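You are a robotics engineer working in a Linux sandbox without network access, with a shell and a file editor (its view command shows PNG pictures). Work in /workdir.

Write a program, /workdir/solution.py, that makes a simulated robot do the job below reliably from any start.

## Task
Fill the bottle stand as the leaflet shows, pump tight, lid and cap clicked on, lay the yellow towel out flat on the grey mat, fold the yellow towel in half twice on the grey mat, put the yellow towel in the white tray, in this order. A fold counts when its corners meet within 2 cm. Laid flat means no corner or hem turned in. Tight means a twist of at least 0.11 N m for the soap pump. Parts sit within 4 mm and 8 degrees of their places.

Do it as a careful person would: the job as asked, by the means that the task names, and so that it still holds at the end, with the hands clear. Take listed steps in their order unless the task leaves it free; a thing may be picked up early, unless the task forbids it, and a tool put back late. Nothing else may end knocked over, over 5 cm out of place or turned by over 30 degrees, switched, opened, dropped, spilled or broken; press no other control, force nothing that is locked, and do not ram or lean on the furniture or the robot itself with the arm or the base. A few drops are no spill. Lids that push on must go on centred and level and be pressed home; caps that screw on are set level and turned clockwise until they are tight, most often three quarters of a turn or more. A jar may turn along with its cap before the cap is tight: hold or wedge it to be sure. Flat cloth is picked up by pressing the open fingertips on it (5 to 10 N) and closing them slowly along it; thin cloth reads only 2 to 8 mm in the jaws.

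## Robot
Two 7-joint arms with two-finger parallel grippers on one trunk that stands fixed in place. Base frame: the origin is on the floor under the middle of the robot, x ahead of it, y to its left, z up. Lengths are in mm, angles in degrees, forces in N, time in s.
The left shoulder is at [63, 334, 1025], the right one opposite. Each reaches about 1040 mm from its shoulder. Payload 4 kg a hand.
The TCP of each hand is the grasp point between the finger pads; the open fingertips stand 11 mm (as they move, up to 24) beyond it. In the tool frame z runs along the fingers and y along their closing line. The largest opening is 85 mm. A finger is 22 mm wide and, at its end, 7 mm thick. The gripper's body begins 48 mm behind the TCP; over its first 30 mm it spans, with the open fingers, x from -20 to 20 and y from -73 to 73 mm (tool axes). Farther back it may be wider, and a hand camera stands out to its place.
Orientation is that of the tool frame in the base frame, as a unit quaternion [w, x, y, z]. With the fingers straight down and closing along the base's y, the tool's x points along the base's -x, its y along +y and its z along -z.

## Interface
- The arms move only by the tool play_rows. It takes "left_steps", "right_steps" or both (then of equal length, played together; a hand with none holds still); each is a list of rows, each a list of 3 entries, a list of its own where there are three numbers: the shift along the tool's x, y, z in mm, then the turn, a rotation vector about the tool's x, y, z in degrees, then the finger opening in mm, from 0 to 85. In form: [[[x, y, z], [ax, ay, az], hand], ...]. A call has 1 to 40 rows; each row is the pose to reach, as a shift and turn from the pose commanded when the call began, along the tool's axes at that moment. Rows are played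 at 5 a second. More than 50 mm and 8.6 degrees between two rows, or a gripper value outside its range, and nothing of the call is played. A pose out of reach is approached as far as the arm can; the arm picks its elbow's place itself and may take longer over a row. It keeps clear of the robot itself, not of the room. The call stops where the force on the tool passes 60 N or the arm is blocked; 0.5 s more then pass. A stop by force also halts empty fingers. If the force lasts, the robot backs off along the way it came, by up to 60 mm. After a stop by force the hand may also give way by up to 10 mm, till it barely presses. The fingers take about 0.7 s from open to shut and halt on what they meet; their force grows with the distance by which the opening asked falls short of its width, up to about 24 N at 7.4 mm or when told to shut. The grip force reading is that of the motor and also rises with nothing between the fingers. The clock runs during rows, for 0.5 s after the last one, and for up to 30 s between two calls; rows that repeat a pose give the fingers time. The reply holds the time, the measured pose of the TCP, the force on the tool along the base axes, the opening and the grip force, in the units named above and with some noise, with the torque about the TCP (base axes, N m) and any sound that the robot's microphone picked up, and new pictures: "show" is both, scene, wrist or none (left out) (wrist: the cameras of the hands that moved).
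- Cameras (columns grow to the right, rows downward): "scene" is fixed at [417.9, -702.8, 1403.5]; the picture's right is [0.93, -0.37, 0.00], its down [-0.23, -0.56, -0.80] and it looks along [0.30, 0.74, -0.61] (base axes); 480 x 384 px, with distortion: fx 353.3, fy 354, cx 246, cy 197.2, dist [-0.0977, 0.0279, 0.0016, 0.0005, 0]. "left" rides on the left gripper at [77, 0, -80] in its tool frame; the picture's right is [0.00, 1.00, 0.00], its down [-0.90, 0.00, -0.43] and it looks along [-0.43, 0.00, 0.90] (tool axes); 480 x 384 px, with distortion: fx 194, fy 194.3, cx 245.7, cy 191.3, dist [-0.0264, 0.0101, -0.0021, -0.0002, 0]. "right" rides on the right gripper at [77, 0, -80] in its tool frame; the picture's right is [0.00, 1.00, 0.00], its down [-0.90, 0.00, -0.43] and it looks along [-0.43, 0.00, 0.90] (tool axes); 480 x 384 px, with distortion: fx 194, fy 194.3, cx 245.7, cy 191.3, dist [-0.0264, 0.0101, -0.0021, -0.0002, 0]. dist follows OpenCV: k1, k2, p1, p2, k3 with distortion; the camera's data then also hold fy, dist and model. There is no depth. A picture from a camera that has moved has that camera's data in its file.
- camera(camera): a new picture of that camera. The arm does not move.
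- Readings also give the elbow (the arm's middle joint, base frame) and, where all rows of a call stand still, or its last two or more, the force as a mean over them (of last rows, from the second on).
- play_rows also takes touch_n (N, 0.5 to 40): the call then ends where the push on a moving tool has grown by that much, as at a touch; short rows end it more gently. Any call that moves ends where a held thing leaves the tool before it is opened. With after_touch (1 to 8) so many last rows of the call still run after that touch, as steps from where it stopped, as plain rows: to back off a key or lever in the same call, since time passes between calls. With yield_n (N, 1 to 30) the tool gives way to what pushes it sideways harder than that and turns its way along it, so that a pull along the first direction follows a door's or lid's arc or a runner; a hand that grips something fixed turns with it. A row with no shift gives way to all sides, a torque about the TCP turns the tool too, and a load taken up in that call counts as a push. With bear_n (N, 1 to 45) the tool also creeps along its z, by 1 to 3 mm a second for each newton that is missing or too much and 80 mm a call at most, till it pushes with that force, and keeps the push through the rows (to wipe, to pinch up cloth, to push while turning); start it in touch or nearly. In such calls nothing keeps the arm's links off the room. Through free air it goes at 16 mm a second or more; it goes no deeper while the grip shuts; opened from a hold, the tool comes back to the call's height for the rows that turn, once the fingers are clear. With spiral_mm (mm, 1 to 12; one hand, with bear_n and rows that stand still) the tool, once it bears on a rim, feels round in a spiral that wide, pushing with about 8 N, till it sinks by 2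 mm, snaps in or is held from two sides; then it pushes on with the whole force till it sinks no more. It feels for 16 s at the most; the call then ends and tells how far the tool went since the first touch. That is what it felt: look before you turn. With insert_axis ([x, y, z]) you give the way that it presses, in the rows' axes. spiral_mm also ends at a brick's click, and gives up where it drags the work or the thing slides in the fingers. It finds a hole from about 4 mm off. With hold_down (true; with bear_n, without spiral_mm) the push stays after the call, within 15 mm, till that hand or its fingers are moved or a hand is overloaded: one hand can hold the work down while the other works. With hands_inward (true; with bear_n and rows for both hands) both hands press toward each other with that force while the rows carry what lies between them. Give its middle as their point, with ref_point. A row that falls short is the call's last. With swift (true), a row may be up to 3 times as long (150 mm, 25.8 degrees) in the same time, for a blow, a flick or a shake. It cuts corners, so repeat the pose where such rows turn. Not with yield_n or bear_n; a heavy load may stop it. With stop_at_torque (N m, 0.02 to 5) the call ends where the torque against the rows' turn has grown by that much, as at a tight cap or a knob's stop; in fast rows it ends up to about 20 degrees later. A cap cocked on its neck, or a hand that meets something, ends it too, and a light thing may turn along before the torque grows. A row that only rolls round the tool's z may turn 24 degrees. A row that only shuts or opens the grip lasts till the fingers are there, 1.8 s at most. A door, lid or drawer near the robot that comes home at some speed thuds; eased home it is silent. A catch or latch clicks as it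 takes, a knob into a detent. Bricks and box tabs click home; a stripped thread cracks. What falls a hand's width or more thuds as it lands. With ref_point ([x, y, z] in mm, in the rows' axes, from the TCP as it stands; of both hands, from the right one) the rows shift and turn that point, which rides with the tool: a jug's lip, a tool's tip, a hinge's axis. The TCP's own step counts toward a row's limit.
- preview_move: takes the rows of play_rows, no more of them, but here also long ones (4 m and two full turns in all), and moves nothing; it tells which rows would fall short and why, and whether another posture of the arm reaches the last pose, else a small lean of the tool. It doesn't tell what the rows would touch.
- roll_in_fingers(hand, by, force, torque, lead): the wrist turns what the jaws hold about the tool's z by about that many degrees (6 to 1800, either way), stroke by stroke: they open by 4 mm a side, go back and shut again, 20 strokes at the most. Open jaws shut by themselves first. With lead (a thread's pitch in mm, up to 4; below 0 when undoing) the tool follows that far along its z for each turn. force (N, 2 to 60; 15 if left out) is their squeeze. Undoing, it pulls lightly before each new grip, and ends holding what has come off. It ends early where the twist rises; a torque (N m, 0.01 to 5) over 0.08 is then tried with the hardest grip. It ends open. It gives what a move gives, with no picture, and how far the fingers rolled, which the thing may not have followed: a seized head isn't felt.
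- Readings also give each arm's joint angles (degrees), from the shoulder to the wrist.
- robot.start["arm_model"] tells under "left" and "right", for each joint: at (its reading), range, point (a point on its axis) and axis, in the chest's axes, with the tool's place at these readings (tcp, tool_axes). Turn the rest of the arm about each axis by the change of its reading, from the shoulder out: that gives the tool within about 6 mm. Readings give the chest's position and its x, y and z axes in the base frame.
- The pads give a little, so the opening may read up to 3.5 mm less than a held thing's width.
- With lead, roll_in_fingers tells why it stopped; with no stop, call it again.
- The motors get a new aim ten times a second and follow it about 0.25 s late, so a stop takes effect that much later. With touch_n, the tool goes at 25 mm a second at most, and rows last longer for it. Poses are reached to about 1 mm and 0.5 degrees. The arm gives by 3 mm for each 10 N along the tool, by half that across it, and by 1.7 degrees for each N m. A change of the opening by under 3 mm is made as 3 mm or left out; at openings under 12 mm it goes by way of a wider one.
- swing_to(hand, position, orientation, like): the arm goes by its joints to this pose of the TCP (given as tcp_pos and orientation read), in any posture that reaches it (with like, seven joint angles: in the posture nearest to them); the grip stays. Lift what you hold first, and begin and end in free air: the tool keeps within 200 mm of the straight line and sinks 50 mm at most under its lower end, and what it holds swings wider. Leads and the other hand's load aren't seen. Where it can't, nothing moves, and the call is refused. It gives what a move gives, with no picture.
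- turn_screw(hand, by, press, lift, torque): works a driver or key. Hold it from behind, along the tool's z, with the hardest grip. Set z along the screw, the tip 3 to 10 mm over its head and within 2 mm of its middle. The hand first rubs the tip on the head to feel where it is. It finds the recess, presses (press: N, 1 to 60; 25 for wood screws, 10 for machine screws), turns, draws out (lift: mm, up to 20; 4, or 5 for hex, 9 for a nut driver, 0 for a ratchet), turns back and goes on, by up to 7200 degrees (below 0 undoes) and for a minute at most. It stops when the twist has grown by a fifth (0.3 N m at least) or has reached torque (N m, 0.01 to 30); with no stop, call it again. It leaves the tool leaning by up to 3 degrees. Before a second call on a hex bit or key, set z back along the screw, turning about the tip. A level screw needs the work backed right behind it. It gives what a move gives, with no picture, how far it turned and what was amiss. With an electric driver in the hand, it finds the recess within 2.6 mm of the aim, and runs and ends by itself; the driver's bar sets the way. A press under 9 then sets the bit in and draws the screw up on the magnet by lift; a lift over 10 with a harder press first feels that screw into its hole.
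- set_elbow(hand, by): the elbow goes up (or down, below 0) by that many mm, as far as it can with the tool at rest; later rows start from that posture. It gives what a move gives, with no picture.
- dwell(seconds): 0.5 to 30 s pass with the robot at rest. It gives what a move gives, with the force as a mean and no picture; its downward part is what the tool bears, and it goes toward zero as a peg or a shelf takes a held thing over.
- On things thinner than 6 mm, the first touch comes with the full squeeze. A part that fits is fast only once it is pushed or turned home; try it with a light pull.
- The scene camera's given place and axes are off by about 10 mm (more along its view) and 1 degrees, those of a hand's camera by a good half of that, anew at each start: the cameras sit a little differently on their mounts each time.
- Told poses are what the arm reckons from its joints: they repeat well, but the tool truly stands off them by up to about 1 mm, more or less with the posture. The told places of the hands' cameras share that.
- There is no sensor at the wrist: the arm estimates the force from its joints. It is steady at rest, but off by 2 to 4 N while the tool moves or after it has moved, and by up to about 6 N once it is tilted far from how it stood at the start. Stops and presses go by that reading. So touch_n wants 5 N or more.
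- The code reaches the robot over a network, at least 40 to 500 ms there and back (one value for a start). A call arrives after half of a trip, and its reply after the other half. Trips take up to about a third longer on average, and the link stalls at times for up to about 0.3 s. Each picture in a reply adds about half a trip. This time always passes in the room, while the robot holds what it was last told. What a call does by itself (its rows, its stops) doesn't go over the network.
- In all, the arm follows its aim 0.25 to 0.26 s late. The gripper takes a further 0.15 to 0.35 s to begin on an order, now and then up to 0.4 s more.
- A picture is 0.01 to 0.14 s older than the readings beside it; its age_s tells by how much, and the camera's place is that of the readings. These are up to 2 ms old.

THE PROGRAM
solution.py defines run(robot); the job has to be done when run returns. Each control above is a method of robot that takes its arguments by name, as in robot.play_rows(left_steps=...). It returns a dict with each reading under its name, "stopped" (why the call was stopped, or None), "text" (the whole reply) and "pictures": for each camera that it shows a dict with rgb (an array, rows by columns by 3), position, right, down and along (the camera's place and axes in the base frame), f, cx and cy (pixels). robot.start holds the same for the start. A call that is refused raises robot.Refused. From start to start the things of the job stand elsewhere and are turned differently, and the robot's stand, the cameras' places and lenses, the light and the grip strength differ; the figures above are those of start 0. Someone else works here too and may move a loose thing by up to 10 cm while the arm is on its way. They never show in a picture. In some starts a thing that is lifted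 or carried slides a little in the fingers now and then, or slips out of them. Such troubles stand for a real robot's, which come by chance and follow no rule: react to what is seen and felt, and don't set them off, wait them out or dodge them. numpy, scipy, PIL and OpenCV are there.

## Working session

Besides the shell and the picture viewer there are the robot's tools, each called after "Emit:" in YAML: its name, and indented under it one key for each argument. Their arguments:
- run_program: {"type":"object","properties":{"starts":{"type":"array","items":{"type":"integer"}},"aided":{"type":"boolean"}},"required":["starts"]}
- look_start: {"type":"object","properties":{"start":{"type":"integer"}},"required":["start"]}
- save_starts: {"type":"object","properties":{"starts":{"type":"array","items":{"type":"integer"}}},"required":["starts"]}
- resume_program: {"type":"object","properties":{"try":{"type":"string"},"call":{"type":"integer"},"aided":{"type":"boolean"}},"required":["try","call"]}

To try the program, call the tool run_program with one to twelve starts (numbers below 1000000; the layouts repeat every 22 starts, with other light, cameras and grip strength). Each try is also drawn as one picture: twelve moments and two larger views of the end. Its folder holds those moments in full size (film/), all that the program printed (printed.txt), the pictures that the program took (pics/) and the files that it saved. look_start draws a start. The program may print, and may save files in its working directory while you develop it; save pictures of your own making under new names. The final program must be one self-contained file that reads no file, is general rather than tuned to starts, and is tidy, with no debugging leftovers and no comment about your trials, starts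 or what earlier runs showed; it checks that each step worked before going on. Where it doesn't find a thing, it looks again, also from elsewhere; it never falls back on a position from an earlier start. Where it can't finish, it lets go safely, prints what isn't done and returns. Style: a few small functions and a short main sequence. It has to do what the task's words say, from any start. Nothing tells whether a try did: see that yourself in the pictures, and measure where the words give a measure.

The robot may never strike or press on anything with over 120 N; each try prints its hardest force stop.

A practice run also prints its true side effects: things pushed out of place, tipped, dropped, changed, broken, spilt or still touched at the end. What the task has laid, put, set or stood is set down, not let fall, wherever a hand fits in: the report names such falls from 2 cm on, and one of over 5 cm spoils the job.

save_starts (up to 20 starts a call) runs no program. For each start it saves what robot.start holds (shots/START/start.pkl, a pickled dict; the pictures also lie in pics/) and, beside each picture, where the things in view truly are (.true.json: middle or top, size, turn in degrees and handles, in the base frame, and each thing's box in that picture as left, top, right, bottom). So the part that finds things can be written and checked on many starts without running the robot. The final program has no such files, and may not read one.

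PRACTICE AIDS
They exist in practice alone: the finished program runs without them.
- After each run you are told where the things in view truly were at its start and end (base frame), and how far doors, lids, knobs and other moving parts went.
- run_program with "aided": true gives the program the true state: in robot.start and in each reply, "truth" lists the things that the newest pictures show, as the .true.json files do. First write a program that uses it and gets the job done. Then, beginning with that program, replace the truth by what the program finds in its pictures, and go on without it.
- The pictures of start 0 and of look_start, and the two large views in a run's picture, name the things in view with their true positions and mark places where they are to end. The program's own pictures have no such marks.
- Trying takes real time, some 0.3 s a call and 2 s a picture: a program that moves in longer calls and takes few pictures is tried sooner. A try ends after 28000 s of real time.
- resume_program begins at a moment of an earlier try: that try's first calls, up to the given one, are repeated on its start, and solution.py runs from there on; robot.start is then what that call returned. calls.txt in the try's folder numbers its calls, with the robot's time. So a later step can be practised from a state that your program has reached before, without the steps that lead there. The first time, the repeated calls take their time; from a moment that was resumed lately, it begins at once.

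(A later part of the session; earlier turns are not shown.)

```bash
cd /workdir; cat dev/m_view.py dev/m_things.py; sed -n 255,262p dev/m_towel.py
```

```text
# ---------------------------------------------------------------- pictures

def colour(hues=(0, 360), chromas=(0, 9), greens=(0, 999)):
    """A test for pixels, by hue and chroma of red and blue against green, and by the green itself."""
    def test(rgb):
        red, green, blue = np.moveaxis(rgb + 4.0, -1, 0)
        x, y = np.log(red / green), np.log(blue / green)
        chroma = np.hypot(x, y)
        return (((np.degrees(np.arctan2(y, x)) - hues[0]) % 360 <= hues[1] - hues[0])
                & (chroma >= chromas[0]) & (chroma < chromas[1]) & (green > greens[0]) & (green < greens[1]))
    return test


TEAL = colour((155, 205), (0.19, 0.6), (40, 999))
GREY = colour(chromas=(0, 0.2), greens=(0, 150))
PINK = colour((-15, 40), (0.2, 9), (45, 999))
GREEN = colour((205, 265), (0.2, 9), (45, 999))
BLUE = colour((115, 160), (0.22, 9), (30, 999))
WOOD = colour((285, 320), (0.3, 9), (45, 999))
WHITE = colour(chromas=(0, 0.17), greens=(115, 999))
PAPER = colour(chromas=(0, 0.2), greens=(88, 999))
STEEL = colour(chromas=(0, 0.2), greens=(60, 999))
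DARK = colour(greens=(0, 64))
MAT_GREY = np.array([88.0, 90.0, 95.0])


class View:
    """A picture, with the place and lens of its camera and the fingers that stand in it."""

    def __init__(self, picture, hand=None):
        self.rgb = (picture["rgb"] * (hand.gain if hand else 1.0)).astype(np.float32)
        self.told = np.array(picture["position"], float), np.array([picture[k] for k in ("right", "down", "along")], float).T
        self.focus = np.array([picture["f"], picture["fy"]])
        self.centre = np.array([picture["cx"], picture["cy"]])
        self.dist = np.array(picture["dist"], float)
        self.fingers = hand and Body(finger_solids(int(np.clip(hand.read("width"), 0, 85))), *hand.pose())
        self.mounted(hand.mount if hand else np.zeros(6))

    def mounted(self, mount):
        """Corrects the camera's place by a shift and a turn in its own axes."""
        position, axes = self.told
        self.position, self.axes = position + axes @ mount[:3], axes @ turn(mount[3:])
        return self

    def project(self, points):
        local = (points - self.position) @ self.axes
        x, y = np.moveaxis(np.clip(local[..., :2] / np.maximum(local[..., 2:], 1.0), -1.6, 1.6), -1, 0)
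        k1, k2, p1, p2, k3 = self.dist
        r2 = x * x + y * y
        radial = 1 + r2 * (k1 + r2 * (k2 + r2 * k3))
        return self.centre + self.focus * np.stack([x * radial + 2 * p1 * x * y + p2 * (r2 + 2 * x * x),
                                                    y * radial + 2 * p2 * x * y + p1 * (r2 + 2 * y * y)], -1)

    def inside(self, pixels):
        return ((pixels > 1) & (pixels < np.array(self.rgb.shape[1::-1]) - 2)).all(-1)

    def shows(self, points, others=()):
        """Which points lie in the picture, hidden neither by the fingers nor by other bodies."""
        shown = self.inside(self.project(points))
        for body in filter(None, [self.fingers, *others]):
            shown &= ~body.hides(self.position, points)
        return shown

    def read(self, pixels):
        return np.stack([ndimage.map_coordinates(self.rgb[..., c], [pixels[..., 1], pixels[..., 0]], order=1, mode="nearest")
                         for c in range(3)], -1)

    def colours(self, points):
        return self.read(self.project(points))

    @lru_cache(64)
    def mask(self, test):
        """The picture as 1 where it has a colour, 0 where it has not, and NaN on the fingers and at its border."""
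        mask = test(self.rgb).astype(np.float32)
        for solid in self.fingers.solids if self.fingers else []:
            hull = cv2.convexHull(self.project(self.fingers.place(solid.points)).astype(np.int32))
            cv2.fillConvexPoly(mask, hull, float("nan"))
        return mask

    def votes(self, grid, test):
        """The mask on a map of points."""
        coarse = self.project(grid[::4, ::4]).astype(np.float32)
        rows, columns = np.indices(grid.shape[:2], np.float32) / 4
        pixels = cv2.remap(coarse, columns, rows, cv2.INTER_LINEAR, borderMode=cv2.BORDER_REPLICATE)
        return cv2.remap(self.mask(test), pixels, None, cv2.INTER_NEAREST, borderValue=float("nan"))


def agreed(views, grid, test):
    """The share of the views that see a colour at each point of a map."""
    votes = np.array([view.votes(grid, test) for view in views])
    return (votes > 0).sum(0, np.float32) / np.maximum(np.isfinite(votes).sum(0, np.float32), min(2, len(views)))


def outline(body, solid, view, others):
    """Points of a solid, in its own axes, that the view should see on the body's outline, and their tangents."""
    pixels = view.project(body.place(solid.points))
    ring = cv2.convexHull(pixels.astype(np.float32), returnPoints=False)[:, 0]
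    ring = np.r_[ring, ring[0]]
    run = np.r_[0, np.cumsum(norm(np.diff(pixels[ring], axis=0)))]
    ticks = np.linspace(0, run[-1], int(np.clip(run[-1] / 2.5, 8, 120)), endpoint=False) + 1
    points, ahead = (np.stack([np.interp(ticks + shift, run, c) for c in solid.points[ring].T], -1) for shift in (0, 0.3))
    eye = body.local(view.position)
    keep = view.shows(body.place(points), others)
    for other in body.solids:
        if other is not solid:
            keep &= ~other.meets(eye, 2 * points - eye if other.colour is solid.colour else points, 0.7)
    return points[keep], unit(ahead - points)[keep]


def find_edges(view, points, tangents, reach, test):
    """Near each point of an outline, the pixel where the inner colour ends, the outward direction, and whether it does."""
    pixels = view.project(points)
    along = unit(view.project(points + 0.1 * tangents) - pixels)
    outward = np.stack([along[:, 1], -along[:, 0]], -1)
    offsets = np.arange(-reach - 2.5, reach + 2.75, 0.5)
    profile = sum(view.read(pixels[:, None] + offsets[:, None] * outward[:, None] + shift * along[:, None])
                  for shift in (-1, 0, 1)) / 3
    like = test(profile)
    steps = norm(profile[:, 6:-2] - profile[:, 2:-6])
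    ends = like[:, 1:-7] & ~like[:, 8:]
    peaks = ends[:, 1:-1] & (steps[:, 1:-1] >= np.maximum(steps[:, :-2], steps[:, 2:]))
    best = (peaks * steps[:, 1:-1] / (1 + (offsets[5:-5] / reach) ** 2)).argmax(1)
    before, peak, after = (steps[np.arange(len(best)), best + k] for k in range(3))
    offset = offsets[best + 5] + 0.25 * (after - before) / np.maximum(2 * peak - before - after, 1e-6)
    return pixels + offset[:, None] * outward, outward, peaks.any(1)


def fit(body, views, spread, others=(), reaches=(6, 3, 2)):
    """Moves a body till its outline lies on edges; tells how much of it does, and the error of the camera's mount.

    The spread tells how far it may be off: shift and turn in the base frame, then, if wanted, those of the mount.
    """
    spread, values = np.array(spread, float), np.zeros(len(spread))
    p, R = body.p, body.R

    def pose(values):
        body.p, body.R = p + values[:3], turn(values[3:6]) @ R
        for view in views if len(values) > 6 else []:
            view.mounted(values[6:])

    def gaps(values):
        pose(values)
        return np.concatenate([[]] + [((view.project(body.place(points[good])) - pixels[good]) * outward[good]).sum(1)
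                                      for view, points, pixels, outward, good in edges])

    for reach in reaches:
        edges = []
        for view, solid in product(views, body.solids):
            points, tangents = outline(body, solid, view, others)
            if len(points):
                edges.append((view, points, *find_edges(view, body.place(points), tangents @ body.R.T, reach, solid.colour)))
        values = least_squares(lambda v: np.r_[gaps(v), v / spread], values, loss="cauchy", f_scale=max(0.5, reach / 4),
                               x_scale=spread, max_nfev=8).x
    return (abs(gaps(values)) < 1).sum() / max(20, sum(len(points) for _, points, *_ in edges)), values[6:]


def photograph(hand):
    return View(hand.rig.robot.camera(camera=hand.name)["pictures"][hand.name], hand)


def sight(hand, target, eye, floor):
    """A pose above the floor that has the camera at the eye, or as near to it as the arm allows, and the target in view."""
    bearing, best = hand.bearing(eye), (75, None)
    for pull in range(0, 300, 30):
        place = eye + pull * toward(bearing) * np.sign(450 - norm((eye - hand.shoulder)[:2]))
        for azimuth, tilt in product(bearing + np.arange(-135, 136, 15), range(-10, 55, 6)):
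            R = aim(azimuth, tilt)
            p = place - R @ hand.camera
            p[2] += max(0, floor - hand_points(p, R, 85)[:, 2].min())
            right, down, ahead = unit(target - p - R @ hand.camera) @ R @ hand.camera_axes
            cost = (pull / 5 + np.degrees(np.hypot(0.6 * np.arctan2(right, ahead), np.arctan2(down, ahead) + 0.35))
                    + 0.1 * abs(wrap(azimuth - heading(target - eye))) + 0.1 * (p[2] + R[2] @ hand.camera - eye[2]))
            if cost < best[0] and down < 0.1 and hand.ease(p, R, 38) > 0.25:
                best = cost, (p, R)
        if best[0] < pull / 5 + 6:
            break
    if best[1] is None:
        raise Trouble("no pose to look from")
    return best[1]


def look(hand, target, azimuth, aside, above, floor):
    """A view of the target that looks toward the azimuth from that far aside and above."""
    p, R = sight(hand, target, target - aside * toward(azimuth) + above * UP, floor)
    with suppress(OutOfReach):
        hand.rig.fly(hand, p, R, 85, floor + 20)
    return photograph(hand)


# ---------------------------------------------------------------- finding things

TABLE_GUESS, MAT_SIZE, MAT_THICKNESS = 740.0, 380.0, 4.0
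HEADROOM = 155.0


class Thing(Body):
    """A body with a name. Grips are heights on its axis, each with the depth in the fingers and the width there."""

    def __init__(self, name, solids, grips=(), label=None, sides=None):
        super().__init__([Solid(*solid) for solid in solids])
        self.name, self.grips, self.label, self.sides = name, grips, label, sides

    def upright(self):
        return self.R[2, 2] > 0.99

    def rests(self, floor, tilt=0):
        """The ways in which it may rest on a floor at that tilt, as axes and height."""
        turns = range(0, 360, 10 if tilt > 45 else 30) if tilt else range(0, 360 // self.sides, 6) if self.sides else [0]
        rolls = [-105, 105] if tilt and self.sides == 1 else [0]
        ways = [turn(azimuth * UP) @ turn([0, tilt, 0]) @ turn(roll * UP) for azimuth, roll in product(turns, rolls)]
        return [(R, floor - self.moved(np.zeros(3), R).points()[:, 2].min()) for R in ways]


def correlate(image, kernel):
    """Slides a centred kernel, of which only a part may be filled, over a map."""
    middle = len(kernel) // 2
    rows, columns = (slice(min(middle, used.min()), max(middle, used.max()) + 1) for used in np.nonzero(kernel))
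    return cv2.filter2D(image.astype(np.float32), -1, kernel[rows, columns].astype(np.float32),
                        anchor=(middle - columns.start, middle - rows.start), borderType=cv2.BORDER_CONSTANT)


def spot(thing, views, grid, rests, others, count=4):
    """The likeliest poses of a thing, judged by its colours on a map at the heights of its solids."""
    pitch = norm(grid[1, 0] - grid[0, 0])
    reach = pitch * np.ceil((norm(thing.moved(np.zeros(3), rests[0][0]).points()[:, :2]).max() + 4 * pitch) / pitch)
    window = frame(np.zeros(3), heading(grid[1, 0] - grid[0, 0])).grid(reach, pitch)
    maps, scores = {}, []
    for R, z in rests:
        body, score = thing.moved(z * UP, R), 0.0
        for solid in thing.solids:
            height = round(body.place(solid.points.mean(0))[2] / 3) * 3
            if (height, solid.colour) not in maps:
                maps[height, solid.colour] = agreed(views, grid * (1, 1, 0) + height * UP, solid.colour)
            local = body.local(window + height * UP)
            gap = solid.gap(local)
            inside = gap < max(0.0, gap.min() + pitch / 2)
            around = (gap < 4 * pitch) & (np.min([other.gap(local) for other in thing.solids], 0) > 2 * pitch)
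            kernel = inside / inside.sum() - 0.7 * around / max(1, around.sum())
            score = score + correlate(maps[height, solid.colour], kernel) / len(thing.solids)
        scores.append(score)
    best, which, poses = np.max(scores, 0), np.argmax(scores, 0), []
    while len(poses) < count and best.max() > 0.15:
        cell = np.unravel_index(best.argmax(), best.shape)
        R, z = rests[which[cell]]
        middle = thing.moved(at_height(grid[cell], z), R).place(thing.solids[0].points.mean(0))
        if all(other.gap(middle) > 0 for other in others):
            poses.append((at_height(grid[cell], z), R))
        best[norm(grid - grid[cell]) < 20] = 0
    return poses


def find(thing, views, grid, rests, others, spread, reaches=(8, 3, 2)):
    """Puts a thing's model where the views show it best; tells how much of its outline they show."""
    best = 0.0, None, thing.R
    for thing.p, thing.R in spot(thing, views, grid, rests, others):
        seen = fit(thing, views, spread, others, reaches)[0]
        if seen > best[0]:
            best = seen, thing.p, thing.R
        if best[0] > 0.6:
            break
    _, thing.p, thing.R = best
    return best[0]


def face_away(body, period):
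    """Of the turns of a model that look alike, takes the one whose x points away from the robot."""
    body.R = turn((heading(body.p) + wrap(heading(body.R[:, 0]) - heading(body.p), period)) * UP)


def find_mat(rig):
    """The grey mat, roughly."""
    half = MAT_SIZE / 2
    mat = Thing("grey mat", [(block((-half, half), (-half, half), (-MAT_THICKNESS, 0)), GREY)], sides=4)
    views = [View(picture, getattr(rig, name, None)) for name, picture in rig.robot.start["pictures"].items()]
    for hand, side in product(rig.hands, (0, 50, -50)):
        grid = frame((600, 0, 0), 0).grid(1000, 8.0)
        if find(mat, views, grid, mat.rests(TABLE_GUESS), [], [20, 20, 0.01, 0.01, 0.01, 5], (14, 8)) > 0.1:
            face_away(mat, 90)
            return mat
        views.append(look(hand, at_height(hand.shoulder + 620 * toward(side), TABLE_GUESS), side, 150, 420, TABLE_GUESS + 250))
    raise Trouble("the grey mat is not to be seen")


def calibrate(hand, mat):
    """Finds how a hand's camera sits and tints, and where the mat lies, from the mat's edges and a touch on it."""
    rig, floor, bearing = hand.rig, mat.p[2] + HEADROOM, hand.bearing(mat.p)
    corner = min((mat.at(a, b) for a, b in product((-140, 140), repeat=2)), key=lambda p: norm(p - hand.shoulder))
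    views = [look(hand, target, bearing + azimuth, aside, above, floor) for target, azimuth, aside, above in (
        (mat.p, 0, 110, 380), (mat.p, 45, 140, 340), (mat.p, -45, 140, 340), (corner, -100, 20, 270), (corner, 100, 20, 270))]
    tint = MAT_GREY / np.median([view.colours(mat.grid(120, 30)) for view in views], (0, 1, 2))
    hand.gain = hand.gain * tint
    for view in views:
        view.rgb *= tint
    mount = [6, 6, 6, 0.6, 0.6, 0.6]
    seen, hand.mount = fit(mat, views, [20, 20, 10, 0.01, 0.01, 3, *mount], reaches=(20, 8, 3, 2))
    if seen < 0.45:
        raise Trouble("the mat's edges are not to be seen")
    spot_on_mat = (corner + mat.p) / 2 + tip_length(0) * UP
    rig.fly(hand, spot_on_mat + 16 * UP, aim(hand.bearing(corner)), 0, floor)
    rig.feel(hand, spot_on_mat - 16 * UP)
    log('TOUCH', hand.pose()[0][2] - tip_length(0), hand.read('ft_force'), mat.p)
    mat.p = at_height(mat.p, hand.pose()[0][2] - tip_length(0))
    rig.go(hand, spot_on_mat + 40 * UP)
    hand.mount = fit(mat, views, [5, 5, 0.01, 0.01, 0.01, 1, *mount], reaches=(8, 3, 2))[1]
    return views
        """Makes sure of the tray in the latest views, or else looks for it."""
        tray, spread = self.tray, [10, 10, 0.01, 0.01, 0.01, 5]
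        if tray.p is None or fit(tray, self.latest, spread, reaches=(6, 3, 2))[0] < 0.5:
            for target in self.mat.at(np.array([-80, 80, -80]), np.array([-350, -420, -520]) * self.side):
                rests = [(R, self.top - MAT_THICKNESS) for R, _ in tray.rests(0)]
                if find(tray, self.views(target), frame(target, 0).grid(400, 6.0), rests, [], spread, (10, 4, 2)) > 0.3:
                    break
            else:
```

```bash
cd /workdir; ls runs | tail -14; grep -n "STROKE\|LAG\|TURNED\|INSERT soap pump\|TRUTH inspect soap pump\|PLAN soap pump" runs/036_start106/log.txt | head -30; echo; grep -n "STROKE\|LAG\|TURNED" runs/020_start21/log.txt | head -12
```

```text
035_start54
035_start8
036_start100
036_start101
036_start102
036_start103
036_start104
036_start105
036_start106
036_start107
036_start108
036_start109
036_start110
036_start115
213:TRUTH inspect soap pump err [1.8 1.2 0.7] yaw 89.46 true [662.0, -124.0, 752.0] -132.0 90
214:PLAN soap pump 0.71 direct 0.71 now 0.80 seat 0.71 soap bottle 0 pick [ 52.  -47.8  70.8] [ 52.2 -47.9 -70.6] put [-31.7 -63.2 -70.7] [ 31.7  63.2 -70.7]
231:INSERT soap pump [-0.2 -0.1  9.6] [-0.4 -0.1 -0.3] [-1.5 -0.5  1.3]
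244:TRUTH inspect soap pump err [2.6 0.2 0.1] yaw -2.51 true [800.0, -263.0, 824.0] -137.0 0
249:STROKE -742.5 30 -13 nozzle -49.51 35.2 [ 0.2 -0.8 -0.4] [-0.  -0.8  0.2]
260:TRUTH inspect soap pump err [3.2 0.4 0.1] yaw -2.88 true [798.0, -263.0, 824.0] -133.0 0
261:LAG 0.0 3.62 [-0.  -0.4  0.4]
266:STROKE -746.12 27 -9 nozzle -45.88 36.8 [ 0.8 -3.  -1.6] [-0.3  0.1  0.5]
277:TRUTH inspect soap pump err [3.  0.1 0.3] yaw -2.12 true [798.0, -263.0, 824.0] -133.0 0
278:LAG 0.0 0.77 [-0.1 -0.5  0.6]
283:STROKE -746.89 27 -9 nozzle -45.12 37.5 [ 0.1 -1.6  1.4] [ 0.3 -0.7  1.1]
294:TRUTH inspect soap pump err [2.6 0.5 0.2] yaw -2.1 true [798.0, -263.0, 824.0] -133.0 0
295:LAG 0.0 0.02 [-0.3 -0.4  0.4]
300:STROKE -746.91 27 -9 nozzle -45.1 37.5 [ 1.5 -1.  -0.9] [ 0.4 -0.2  1.3]
311:TRUTH inspect soap pump err [ 3.3 -0.3  0.1] yaw -2.4 true [798.0, -263.0, 824.0] -133.0 0
312:LAG 0.0 -0.3 [-0.1 -0.7  0.4]
317:STROKE -746.61 27 -9 nozzle -45.4 36.8 [ 1.2 -2.6 -1.1] [-0.9 -0.2  0.9]
328:TRUTH inspect soap pump err [3.  0.4 0.1] yaw -2.02 true [798.0, -263.0, 824.0] -133.0 0
329:LAG 0.0 0.38 [-0.1 -0.2  0.3]
334:STROKE -746.98 27 -9 nozzle -45.02 36.5 [-0.4 -2.8 -1.8] [ 0.2 -1.  -0.5]
345:TRUTH inspect soap pump err [3.3 0.4 0. ] yaw -2.31 true [798.0, -263.0, 824.0] -133.0 0
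346:LAG 0.0 -0.29 [ 0.1 -0.3  0.3]
351:STROKE -746.7 27 -9 nozzle -45.31 36.8 [ 0.8 -3.5 -1. ] [-0.6 -0.6  0.5]
362:TRUTH inspect soap pump err [ 2.9  0.2 -0.3] yaw -2.09 true [798.0, -263.0, 824.0] -133.0 0
363:LAG 0.0 0.22 [-0.2 -0.3 -0.1]
368:STROKE -746.92 27 -9 nozzle -45.09 36.8 [ 0.2 -1.8  1.2] [-0.5  0.   0.1]
379:TRUTH inspect soap pump err [ 3.2 -0.2  0.4] yaw -2.31 true [798.0, -263.0, 824.0] -133.0 0
380:LAG 0.0 -0.22 [ 0.  -0.8  0.6]
385:STROKE -746.7 27 -9 nozzle -45.31 36.5 [ 1.6 -3.3 -0.9] [-0.5 -0.8 -0.3]
396:TRUTH inspect soap pump err [3.4 0.2 0.3] yaw -2.59 true [798.0, -263.0, 824.0] -133.0 0

287:STROKE 184.18 24 -66 nozzle 130.95 30.8 [-2.4 -1.   4.3] [-0.3  0.3  0.9]
289:TURNED 134.97 False [-2.5 -4.8  8.8] [0.04, -0.09, -0.34] [  4.2 -16.4  -0.4]
295:STROKE 49.21 24 -58 nozzle -94.08 30.8 [1.  1.9 2.9] [0.5 0.  1.1]
297:TURNED 47.78 False [0.5 2.9 7.8] [-0.17, 0.12, -0.63] [-1.8 -4.9 -0.8]
303:STROKE -712.5 24 -10 nozzle -46.3 30.4 [ 1.4 -0.5  3. ] [ 0.3  0.2 -0.2]
305:TURNED -60.16 False [0.7 1.4 6.9] [-0.21, 0.0, -0.04] [ 5.5  7.4 -0.4]
311:STROKE -652.34 24 70 nozzle -106.47 30.8 [ 0.8 -0.8 -1.1] [0.3 0.4 0.1]
313:TURNED -139.68 False [0.6 0.  7.6] [-0.12, -0.37, 0.1] [ 1.  13.6 -2.3]
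319:STROKE -512.65 24 -30 nozzle 113.85 30.4 [-1.9 -0.1  2.5] [0.5 0.3 0. ]
321:TURNED -40.04 False [0.5 1.  7.4] [0.11, -0.02, -0.14] [ 4.6  4.3 -0.4]
327:STROKE -472.61 24 70 nozzle 73.8 30.8 [ 0.9 -1.3  3.8] [-0.2 -0.3 -0.7]
329:TURNED -140.16 False [ 3.2 -3.8  9.9] [0.32, 0.07, -0.02] [ 0.5 14.  -3.1]
```

```bash
cd /workdir; sed -n 228,268p runs/036_start106/log.txt | cut -c1-330; echo; sed -n 280,304p runs/020_start21/log.txt | cut -c1-260; echo; grep -n "STROKE" runs/036_start109/log.txt | head -4;  grep -h "STROKE" runs/036_start10[0-578]/log.txt | awk '{print $3, $7}' | sort | uniq -c
```

```text
#158 t=322.6 rt=610 play_rows {} | r n=2 p=[801.9, -280.0, 958.6] w=30.5 gf=28.2 F=[-0.7, -0.4, 0.5] Tz=-0.15 q=[4, 64, 54, 47, -91, 91, -82]
#159 t=323.4 rt=612 play_rows {} | r n=1 p=[801.8, -279.8, 956.5] w=30.5 gf=27.6 F=[-0.1, -0.6, 1.4] Tz=-0.09 q=[5, 63, 54, 48, -91, 90, -82]
#160 t=328.1 rt=623 play_rows {'touch_n': 6.0} | r n=21 p=[801.6, -280.1, 872.7] w=30.5 gf=27.9 F=[-1.5, -0.5, 1.3] Tz=-0.22 q=[5, 68, 52, 54, -93, 86, -74] >> stopped in row 20 (right hand): the force on the tool changed by as much as was asked; the commanded pose now lies on the row's line, as far along as the tool got
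INSERT soap pump [-0.2 -0.1  9.6] [-0.4 -0.1 -0.3] [-1.5 -0.5  1.3]
#161 t=329.5 rt=628 play_rows {'bear_n': 8, 'insert_axis': [0.7, 0.01, 0.71]} | r n=4 p=[800.7, -280.2, 865.0] w=30.5 gf=27.1 F=[-1.1, 1.0, -1.4] Tz=-0.2 q=[5, 69, 51, 54, -93, 85, -73]
PRESS soap pump [-1.1 -0.1  1.9] [-1.1  1.  -1.4]
#162 t=330.7 rt=631 play_rows {} | r n=1 p=[802.3, -280.6, 866.8] w=46.8 gf=0.1 F=[0.2, -0.3, 1.0] Tz=-0.05 q=[5, 69, 51, 54, -93, 85, -73]
#163 t=332.9 rt=634 play_rows {} | r n=8 p=[789.9, -303.2, 924.5] w=46.8 gf=0.0 F=[-0.1, -0.5, 0.6] Tz=-0.13 q=[3, 64, 51, 53, -90, 89, -75]
#164 t=336.0 rt=638 play_rows {'swift': True} | r n=11 p=[759.5, -134.7, 936.4] w=85.2 gf=0.2 F=[1.4, -0.6, -2.4] Tz=-0.14 q=[47, 78, 89, 30, -40, 87, -72]
#165 t=None rt=639 camera {'camera': 'right'}
#166 t=340.2 rt=645 play_rows {'swift': True} | r n=10 p=[645.4, -288.1, 937.5] w=85.2 gf=0.0 F=[0.4, -0.6, -0.8] Tz=-0.07 q=[-34, 34, -37, 103, -14, 20, 55]
#167 t=None rt=646 camera {'camera': 'right'}
#168 t=343.5 rt=651 play_rows {'swift': True} | r n=6 p=[783.8, -407.0, 936.0] w=85.2 gf=0.1 F=[-0.6, -0.9, 0.2] Tz=-0.2 q=[-31, 73, -46, 24, 0, 85, 84]
#169 t=None rt=653 camera {'camera': 'right'}
CONFIRM soap pump 0.81 [ 2.3 -0.1  0.3] [ 0.9 -0.6 -4.5]
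CONFIRM soap bottle 0.66 [1.3 0.2 0. ] [-0.   0.   1.1]
TRUTH inspect soap pump err [2.6 0.2 0.1] yaw -2.51 true [800.0, -263.0, 824.0] -137.0 0
#170 t=347.2 rt=659 play_rows {'swift': True} | r n=9 p=[799.2, -268.4, 915.9] w=85.2 gf=0.1 F=[1.9, -1.4, -0.8] Tz=0.01 q=[25, 49, 35, 69, -30, 40, 4]
#171 t=348.6 rt=663 play_rows {} | r n=4 p=[799.6, -267.9, 865.3] w=85.2 gf=0.0 F=[0.1, -0.8, -1.4] Tz=0.02 q=[24, 53, 32, 72, -32, 33, 5]
#172 t=349.4 rt=664 play_rows {} | r n=1 p=[800.2, -268.5, 864.8] w=85.2 gf=0.1 F=[0.6, -0.9, -1.5] Tz=0.0 q=[24, 53, 33, 72, -32, 33, 4]
#173 t=351.1 rt=667 play_rows {} | r n=1 p=[799.6, -269.1, 865.2] w=35.2 gf=26.5 F=[0.2, -0.8, -0.4] Tz=-0.23 q=[24, 53, 33, 72, -31, 33, 4]
STROKE -742.5 30 -13 nozzle -49.51 35.2 [ 0.2 -0.8 -0.4] [-0.  -0.8  0.2]
#174 t=352.3 rt=670 play_rows {} | r n=1 p=[799.5, -268.6, 864.7] w=51.2 gf=0.0 F=[0.6, 0.2, -2.2] Tz=-0.05 q=[24, 53, 33, 72, -31, 33, 5]
#175 t=354.5 rt=673 play_rows {} | r n=8 p=[782.4, -266.0, 924.9] w=51.2 gf=0.0 F=[1.5, -0.9, -1.2] Tz=0.05 q=[26, 47, 35, 73, -28, 38, 3]
#176 t=357.5 rt=678 play_rows {'swift': True} | r n=7 p=[761.7, -135.5, 937.0] w=85.2 gf=0.2 F=[1.0, -0.8, -2.6] Tz=-0.02 q=[44, 74, 69, 28, -22, 85, -77]
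#177 t=None rt=679 camera {'camera': 'right'}
#178 t=361.6 rt=684 play_rows {'swift': True} | r n=10 p=[647.8, -287.9, 938.8] w=85.2 gf=0.1 F=[0.9, -0.9, -0.4] Tz=-0.04 q=[-39, 38, -46, 102, 6, 20, 37]
#179 t=None rt=686 camera {'camera': 'right'}
#180 t=364.8 rt=690 play_rows {'swift': True} | r n=6 p=[785.8, -407.2, 936.4] w=85.2 gf=0.1 F=[-0.5, 0.4, 0.6] Tz=-0.21 q=[-31, 75, -58, 23, 12, 86, 82]
#181 t=None rt=692 camera {'camera': 'right'}
CONFIRM soap pump 0.78 [-1.   0.5  0. ] [ 0.1 -0.5  3.6]
CONFIRM soap bottle 0.64 [-1.2  0.5  0. ] [-0.  -0.   1.2]
TRUTH inspect soap pump err [3.2 0.4 0.1] yaw -2.88 true [798.0, -263.0, 824.0] -133.0 0
LAG 0.0 3.62 [-0.  -0.4  0.4]
#182 t=368.5 rt=698 play_rows {'swift': True} | r n=9 p=[799.2, -269.6, 914.4] w=85.2 gf=0.0 F=[0.7, -0.9, -1.0] Tz=-0.01 q=[18, 49, 25, 65, -21, 44, 3]
#183 t=370.0 rt=701 play_rows {} | r n=4 p=[799.6, -268.2, 866.8] w=85.2 gf=0.0 F=[0.7, 0.2, -1.2] Tz=-0.08 q=[18, 52, 24, 68, -22, 37, 4]
#184 t=371.6 rt=703 play_rows {} | r n=1 p=[799.3, -267.1, 865.8] w=85.2 gf=0.0 F=[1.2, -0.4, -1.7] Tz=0.02 q=[18, 52, 24, 68, -22, 37, 3]
#185 t=373.8 rt=708 play_rows {} | r n=1 p=[798.9, -268.3, 866.0] w=36.8 gf=25.6 F=[0.8, -3.0, -1.6] Tz=-0.18 q=[19, 52, 24, 69, -22, 36, 3]
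STROKE -746.12 27 -9 nozzle -45.88 36.8 [ 0.8 -3.  -1.6] [-0.3  0.1  0.5]
#186 t=375.7 rt=711 play_rows {} | r n=1 p=[799.6, -268.8, 864.7] w=53.2 gf=0.2 F=[0.2, -1.1, -1.6] Tz=0.03 q=[18, 52, 23, 68, -22, 36, 4]
#187 t=378.0 rt=714 play_rows {} | r n=8 p=[783.3, -267.0, 924.8] w=53.2 gf=0.1 F=[0.2, -1.2, -1.1] Tz=0.07 q=[19, 46, 25, 69, -20, 42, 2]

CONFIRM soap pump 0.69 [-1.4 -0.4 -0.3] [ 0.4 -0.7 -4.2]
CONFIRM soap bottle 0.75 [-1.  -1.1 -0. ] [ 0.  -0.   0.3]
TRUTH inspect soap pump err [ 1.   1.1 -0.8] yaw 1.95 true [811.0, -278.0, 824.0] 39.0 0
#199 t=431.4 rt=842 play_rows {'swift': True} | r n=12 p=[802.6, -263.6, 916.4] w=85.0 gf=0.1 F=[-0.7, 0.0, 1.8] Tz=-0.14 q=[20, 68, 39, 21, -14, 86, -68]
#200 t=433.0 rt=844 play_rows {} | r n=4 p=[801.4, -264.2, 865.0] w=85.0 gf=0.0 F=[-0.2, -0.7, 2.4] Tz=0.06 q=[22, 70, 38, 28, -14, 79, -69]
#201 t=433.9 rt=845 play_rows {} | r n=1 p=[802.3, -263.7, 866.9] w=85.0 gf=0.1 F=[-1.6, -1.0, 4.1] Tz=0.13 q=[23, 69, 38, 30, -13, 77, -69]
#202 t=435.5 rt=848 play_rows {} | r n=1 p=[801.9, -263.7, 866.6] w=30.8 gf=36.6 F=[-2.4, -1.0, 4.3] Tz=0.12 q=[23, 69, 38, 30, -13, 77, -69]
STROKE 184.18 24 -66 nozzle 130.95 30.8 [-2.4 -1.   4.3] [-0.3  0.3  0.9]
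#203 t=443.4 rt=876 play_rows {'bear_n': 8, 'insert_axis': [-0.41, 0.01, 0.91], 'stop_at_torque': 0.6} | r n=35 p=[806.4, -280.4, 865.3] w=30.8 gf=36.5 F=[-2.5, -4.8, 8.8] Tz=-0.34 q=[-9, 73, -19, 20, -5, 83, 78]
TURNED 134.97 False [-2.5 -4.8  8.8] [0.04, -0.09, -0.34] [  4.2 -16.4  -0.4]
#204 t=445.7 rt=882 play_rows {} | r n=1 p=[806.5, -280.3, 865.0] w=85.0 gf=0.0 F=[0.1, 0.1, 1.5] Tz=0.03 q=[-9, 72, -19, 20, -5, 83, 78]
OPENED [-0.21, 0.04, 0.03]
#205 t=450.9 rt=891 play_rows {} | r n=22 p=[798.4, -261.4, 865.5] w=85.0 gf=0.0 F=[-0.8, -1.3, 1.7] Tz=-0.06 q=[24, 65, 34, 39, -10, 69, -60]
#206 t=451.8 rt=892 play_rows {} | r n=1 p=[801.4, -265.5, 865.5] w=85.0 gf=0.1 F=[-0.7, 0.7, 2.3] Tz=-0.17 q=[23, 65, 34, 38, -10, 69, -61]
#207 t=453.8 rt=896 play_rows {} | r n=1 p=[801.9, -264.5, 866.8] w=30.8 gf=37.1 F=[1.0, 1.9, 2.9] Tz=-0.22 q=[23, 65, 34, 39, -10, 69, -61]
STROKE 49.21 24 -58 nozzle -94.08 30.8 [1.  1.9 2.9] [0.5 0.  1.1]
#208 t=457.5 rt=909 play_rows {'bear_n': 8, 'insert_axis': [-0.41, 0.0, 0.91], 'stop_at_torque': 0.6} | r n=15 p=[799.6, -269.4, 864.9] w=30.4 gf=37.0 F=[0.5, 2.9, 7.8] Tz=-0.63 q=[12, 52, 12, 63, -8, 41, -7]
TURNED 47.78 False [0.5 2.9 7.8] [-0.17, 0.12, -0.63] [-1.8 -4.9 -0.8]
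#209 t=459.8 rt=914 play_rows {} | r n=1 p=[799.5, -269.3, 864.4] w=85.0 gf=0.0 F=[-0.8, -0.7, 2.9] Tz=-0.01 q=[12, 52, 12, 63, -8, 41, -7]
OPENED [0.01, 0.11, -0.01]
#210 t=462.1 rt=918 play_rows {} | r n=8 p=[797.1, -270.6, 867.8] w=85.0 gf=0.0 F=[-1.2, 0.1, 2.4] Tz=-0.12 q=[12, 52, 12, 63, -8, 42, -5]
#211 t=463.0 rt=920 play_rows {} | r n=1 p=[798.9, -269.8, 865.6] w=85.0 gf=0.0 F=[1.7, -1.2, 2.7] Tz=-0.02 q=[12, 52, 12, 63, -7, 41, -7]
#212 t=464.7 rt=923 play_rows {} | r n=1 p=[798.8, -269.4, 865.5] w=30.4 gf=36.8 F=[1.4, -0.5, 3.0] Tz=-0.05 q=[12, 52, 12, 63, -7, 41, -7]
STROKE -712.5 24 -10 nozzle -46.3 30.4 [ 1.4 -0.5  3. ] [ 0.3  0.2 -0.2]
#213 t=469.0 rt=937 play_rows {'bear_n': 8, 'insert_axis': [-0.41, -0.0, 0.91], 'stop_at_torque': 0.6} | r n=18 p=[804.0, -262.2, 865.3] w=30.4 gf=36.1 F=[0.7, 1.4, 6.9] Tz=-0.04 q=[20, 72, 36, 22, -11, 83, -74]

247:STROKE -742.5 24 -10 nozzle -46.9 34.7 [-1.   0.   0.4] [-0.5 -0.9  0.5]
264:STROKE -747.36 24 -6 nozzle -42.04 36.3 [-2.5  0.6 -1.4] [-0.1 -1.1  0.1]
281:STROKE -747.06 24 -6 nozzle -42.33 36.3 [-2.7  0.3  0.7] [-0.3 -1.5  0.5]
298:STROKE -747.27 24 -6 nozzle -42.13 36.3 [ 0.1 -0.2  0.9] [-0.8 -1.6  1.4]
      4 3 30.4
      4 3 30.8
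      2 6 30.2
      5 6 30.4
     22 6 30.7
     15 6 30.8
      6 6 31.0
      8 9 30.8
```

```bash
cd /workdir; ls runs/036_start104; grep -n "PLAN soap pump\|TROUBLE\|SEARCH\|INSERT soap pump\|PRESS soap" runs/036_start104/log.txt | cut -c1-220 | head -40; grep -n "leant\|68" runs/036_start104/printed.txt | head
```

```text
calls.txt
film
film.png
log.txt
pics
printed.txt
solution.py
v
40:SEARCH soap bottle 0.61 [647.  610.3 739.6] [80.5 59.4  0. ] [ -0.  -0. 100.]
41:SEARCH freshener jar 0.76 [561.  463.8 739.6] [100.   -1.2   0. ] [ -0.   0. 100.]
42:SEARCH gargle bottle 0.65 [682.8 491.1 739.6] [99.2 12.8  0. ] [ -0.   0. 100.]
43:SEARCH dosing cap 0.88 [534.5 381.8 739.6] [100.    0.6  -0. ] [  0.   0. 100.]
44:SEARCH vented lid 0.81 [545.3 584.6 739.6] [100.   -0.4  -0. ] [  0.  -0. 100.]
45:SEARCH soap pump 0.50 None [100.   0.   0.] [  0.   0. 100.]
46:SEARCH pump holder 0.60 [656.2 409.7 739.6] [100.    0.6   0. ] [ -0.  -0. 100.]
59:SEARCH soap pump 0.77 [667.5 338.3 758.3] [ 73.  -68.3  -0.9] [ 67.6  72.5 -13.4]
183:TROUBLE the bottle stand has moved
193:SEARCH soap bottle 0.50 None [80.4 59.5  0. ] [ -0.  -0. 100.]
205:SEARCH soap bottle 0.78 [754.2 563.1 763.2] [  5.6 -33.6 -94. ] [  0.3 -94.2  33.6]
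245:TROUBLE the soap bottle has moved
255:SEARCH soap bottle 0.63 [630.6 150.8 743.6] [100.    0.8  -0. ] [  0.  -0. 100.]
318:PLAN soap pump 0.39 direct 0.39 now 0.80 seat 0.15 pump holder 0 pick [68.2 73.1  4.2] [  2.9   3.1 -99.9] put [ -9.2 -14.7  98.5] [52.1 83.6 17.4]
334:INSERT soap pump [ 0.1 -0.6 93.3] [ 0.1 -0.1 -0.2] [-5.7 -2.8  1.1]
336:PRESS soap pump [-0.3 -1.  93.1] [-4.9 -3.9  8.3]
343:INSERT soap pump [ 1.4  1.2 92.7] [ 0.2 -0.2 -0.4] [-3.8 -2.   1.9]
345:PRESS soap pump [ 1.1  1.4 92.6] [-3.9 -2.5  6.8]
349:INSERT soap pump [ 0.8  0.8 93. ] [ 0.  -0.  -0.1] [-4.5 -2.2  0.1]
351:PRESS soap pump [ 0.4  0.6 92.8] [-5.1 -3.9  7.8]
355:INSERT soap pump [-1.2  0.3 92.9] [-0.5 -0.2 -0.1] [-4.4 -1.8  0.2]
357:PRESS soap pump [-1.5  0.1 92.9] [-6.7 -3.8  8.3]
361:TROUBLE a move stopped: stopped in row 22 (left hand): the arm was blocked (hand on something outside); the commanded pose is now the measured one
376:SEARCH soap pump 0.74 [617.8 108.3 760.3] [ 65.8 -72.9  18.7] [74.9 65.9 -6.6]
386:PLAN soap pump 0.48 direct 0.48 now 0.80 seat -1.00 pump holder 0 pick [-56.5 -54.1  62.3] [-45.  -43.1 -78.2] put [ 18.6 -58.7 -78.8] [-23.8  75.1 -61.6]
403:INSERT soap pump [-0.7 -0.1 12.2] [-0.1  0.  -0.2] [-0.9 -0.6 -1. ]
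405:PRESS soap pump [0.8 0.1 4.9] [ 0.  -1.1 -1.9]
416:PLAN soap pump 0.75 direct 0.75 now 0.80 seat 0.75 soap bottle 0 pick [-95.2  25.1 -17.2] [ 16.8  -4.  -98.5] put [-95.2  25.3 -17.4] [ 16.8  -4.5 -98.5]
433:INSERT soap pump [-0.7  0.6  5.9] [-0.1  0.1 -0.1] [-0.5 -0.4  0.8]
435:PRESS soap pump [-0.9  0.6  0. ] [-0.2 -0.1  3.2]
```

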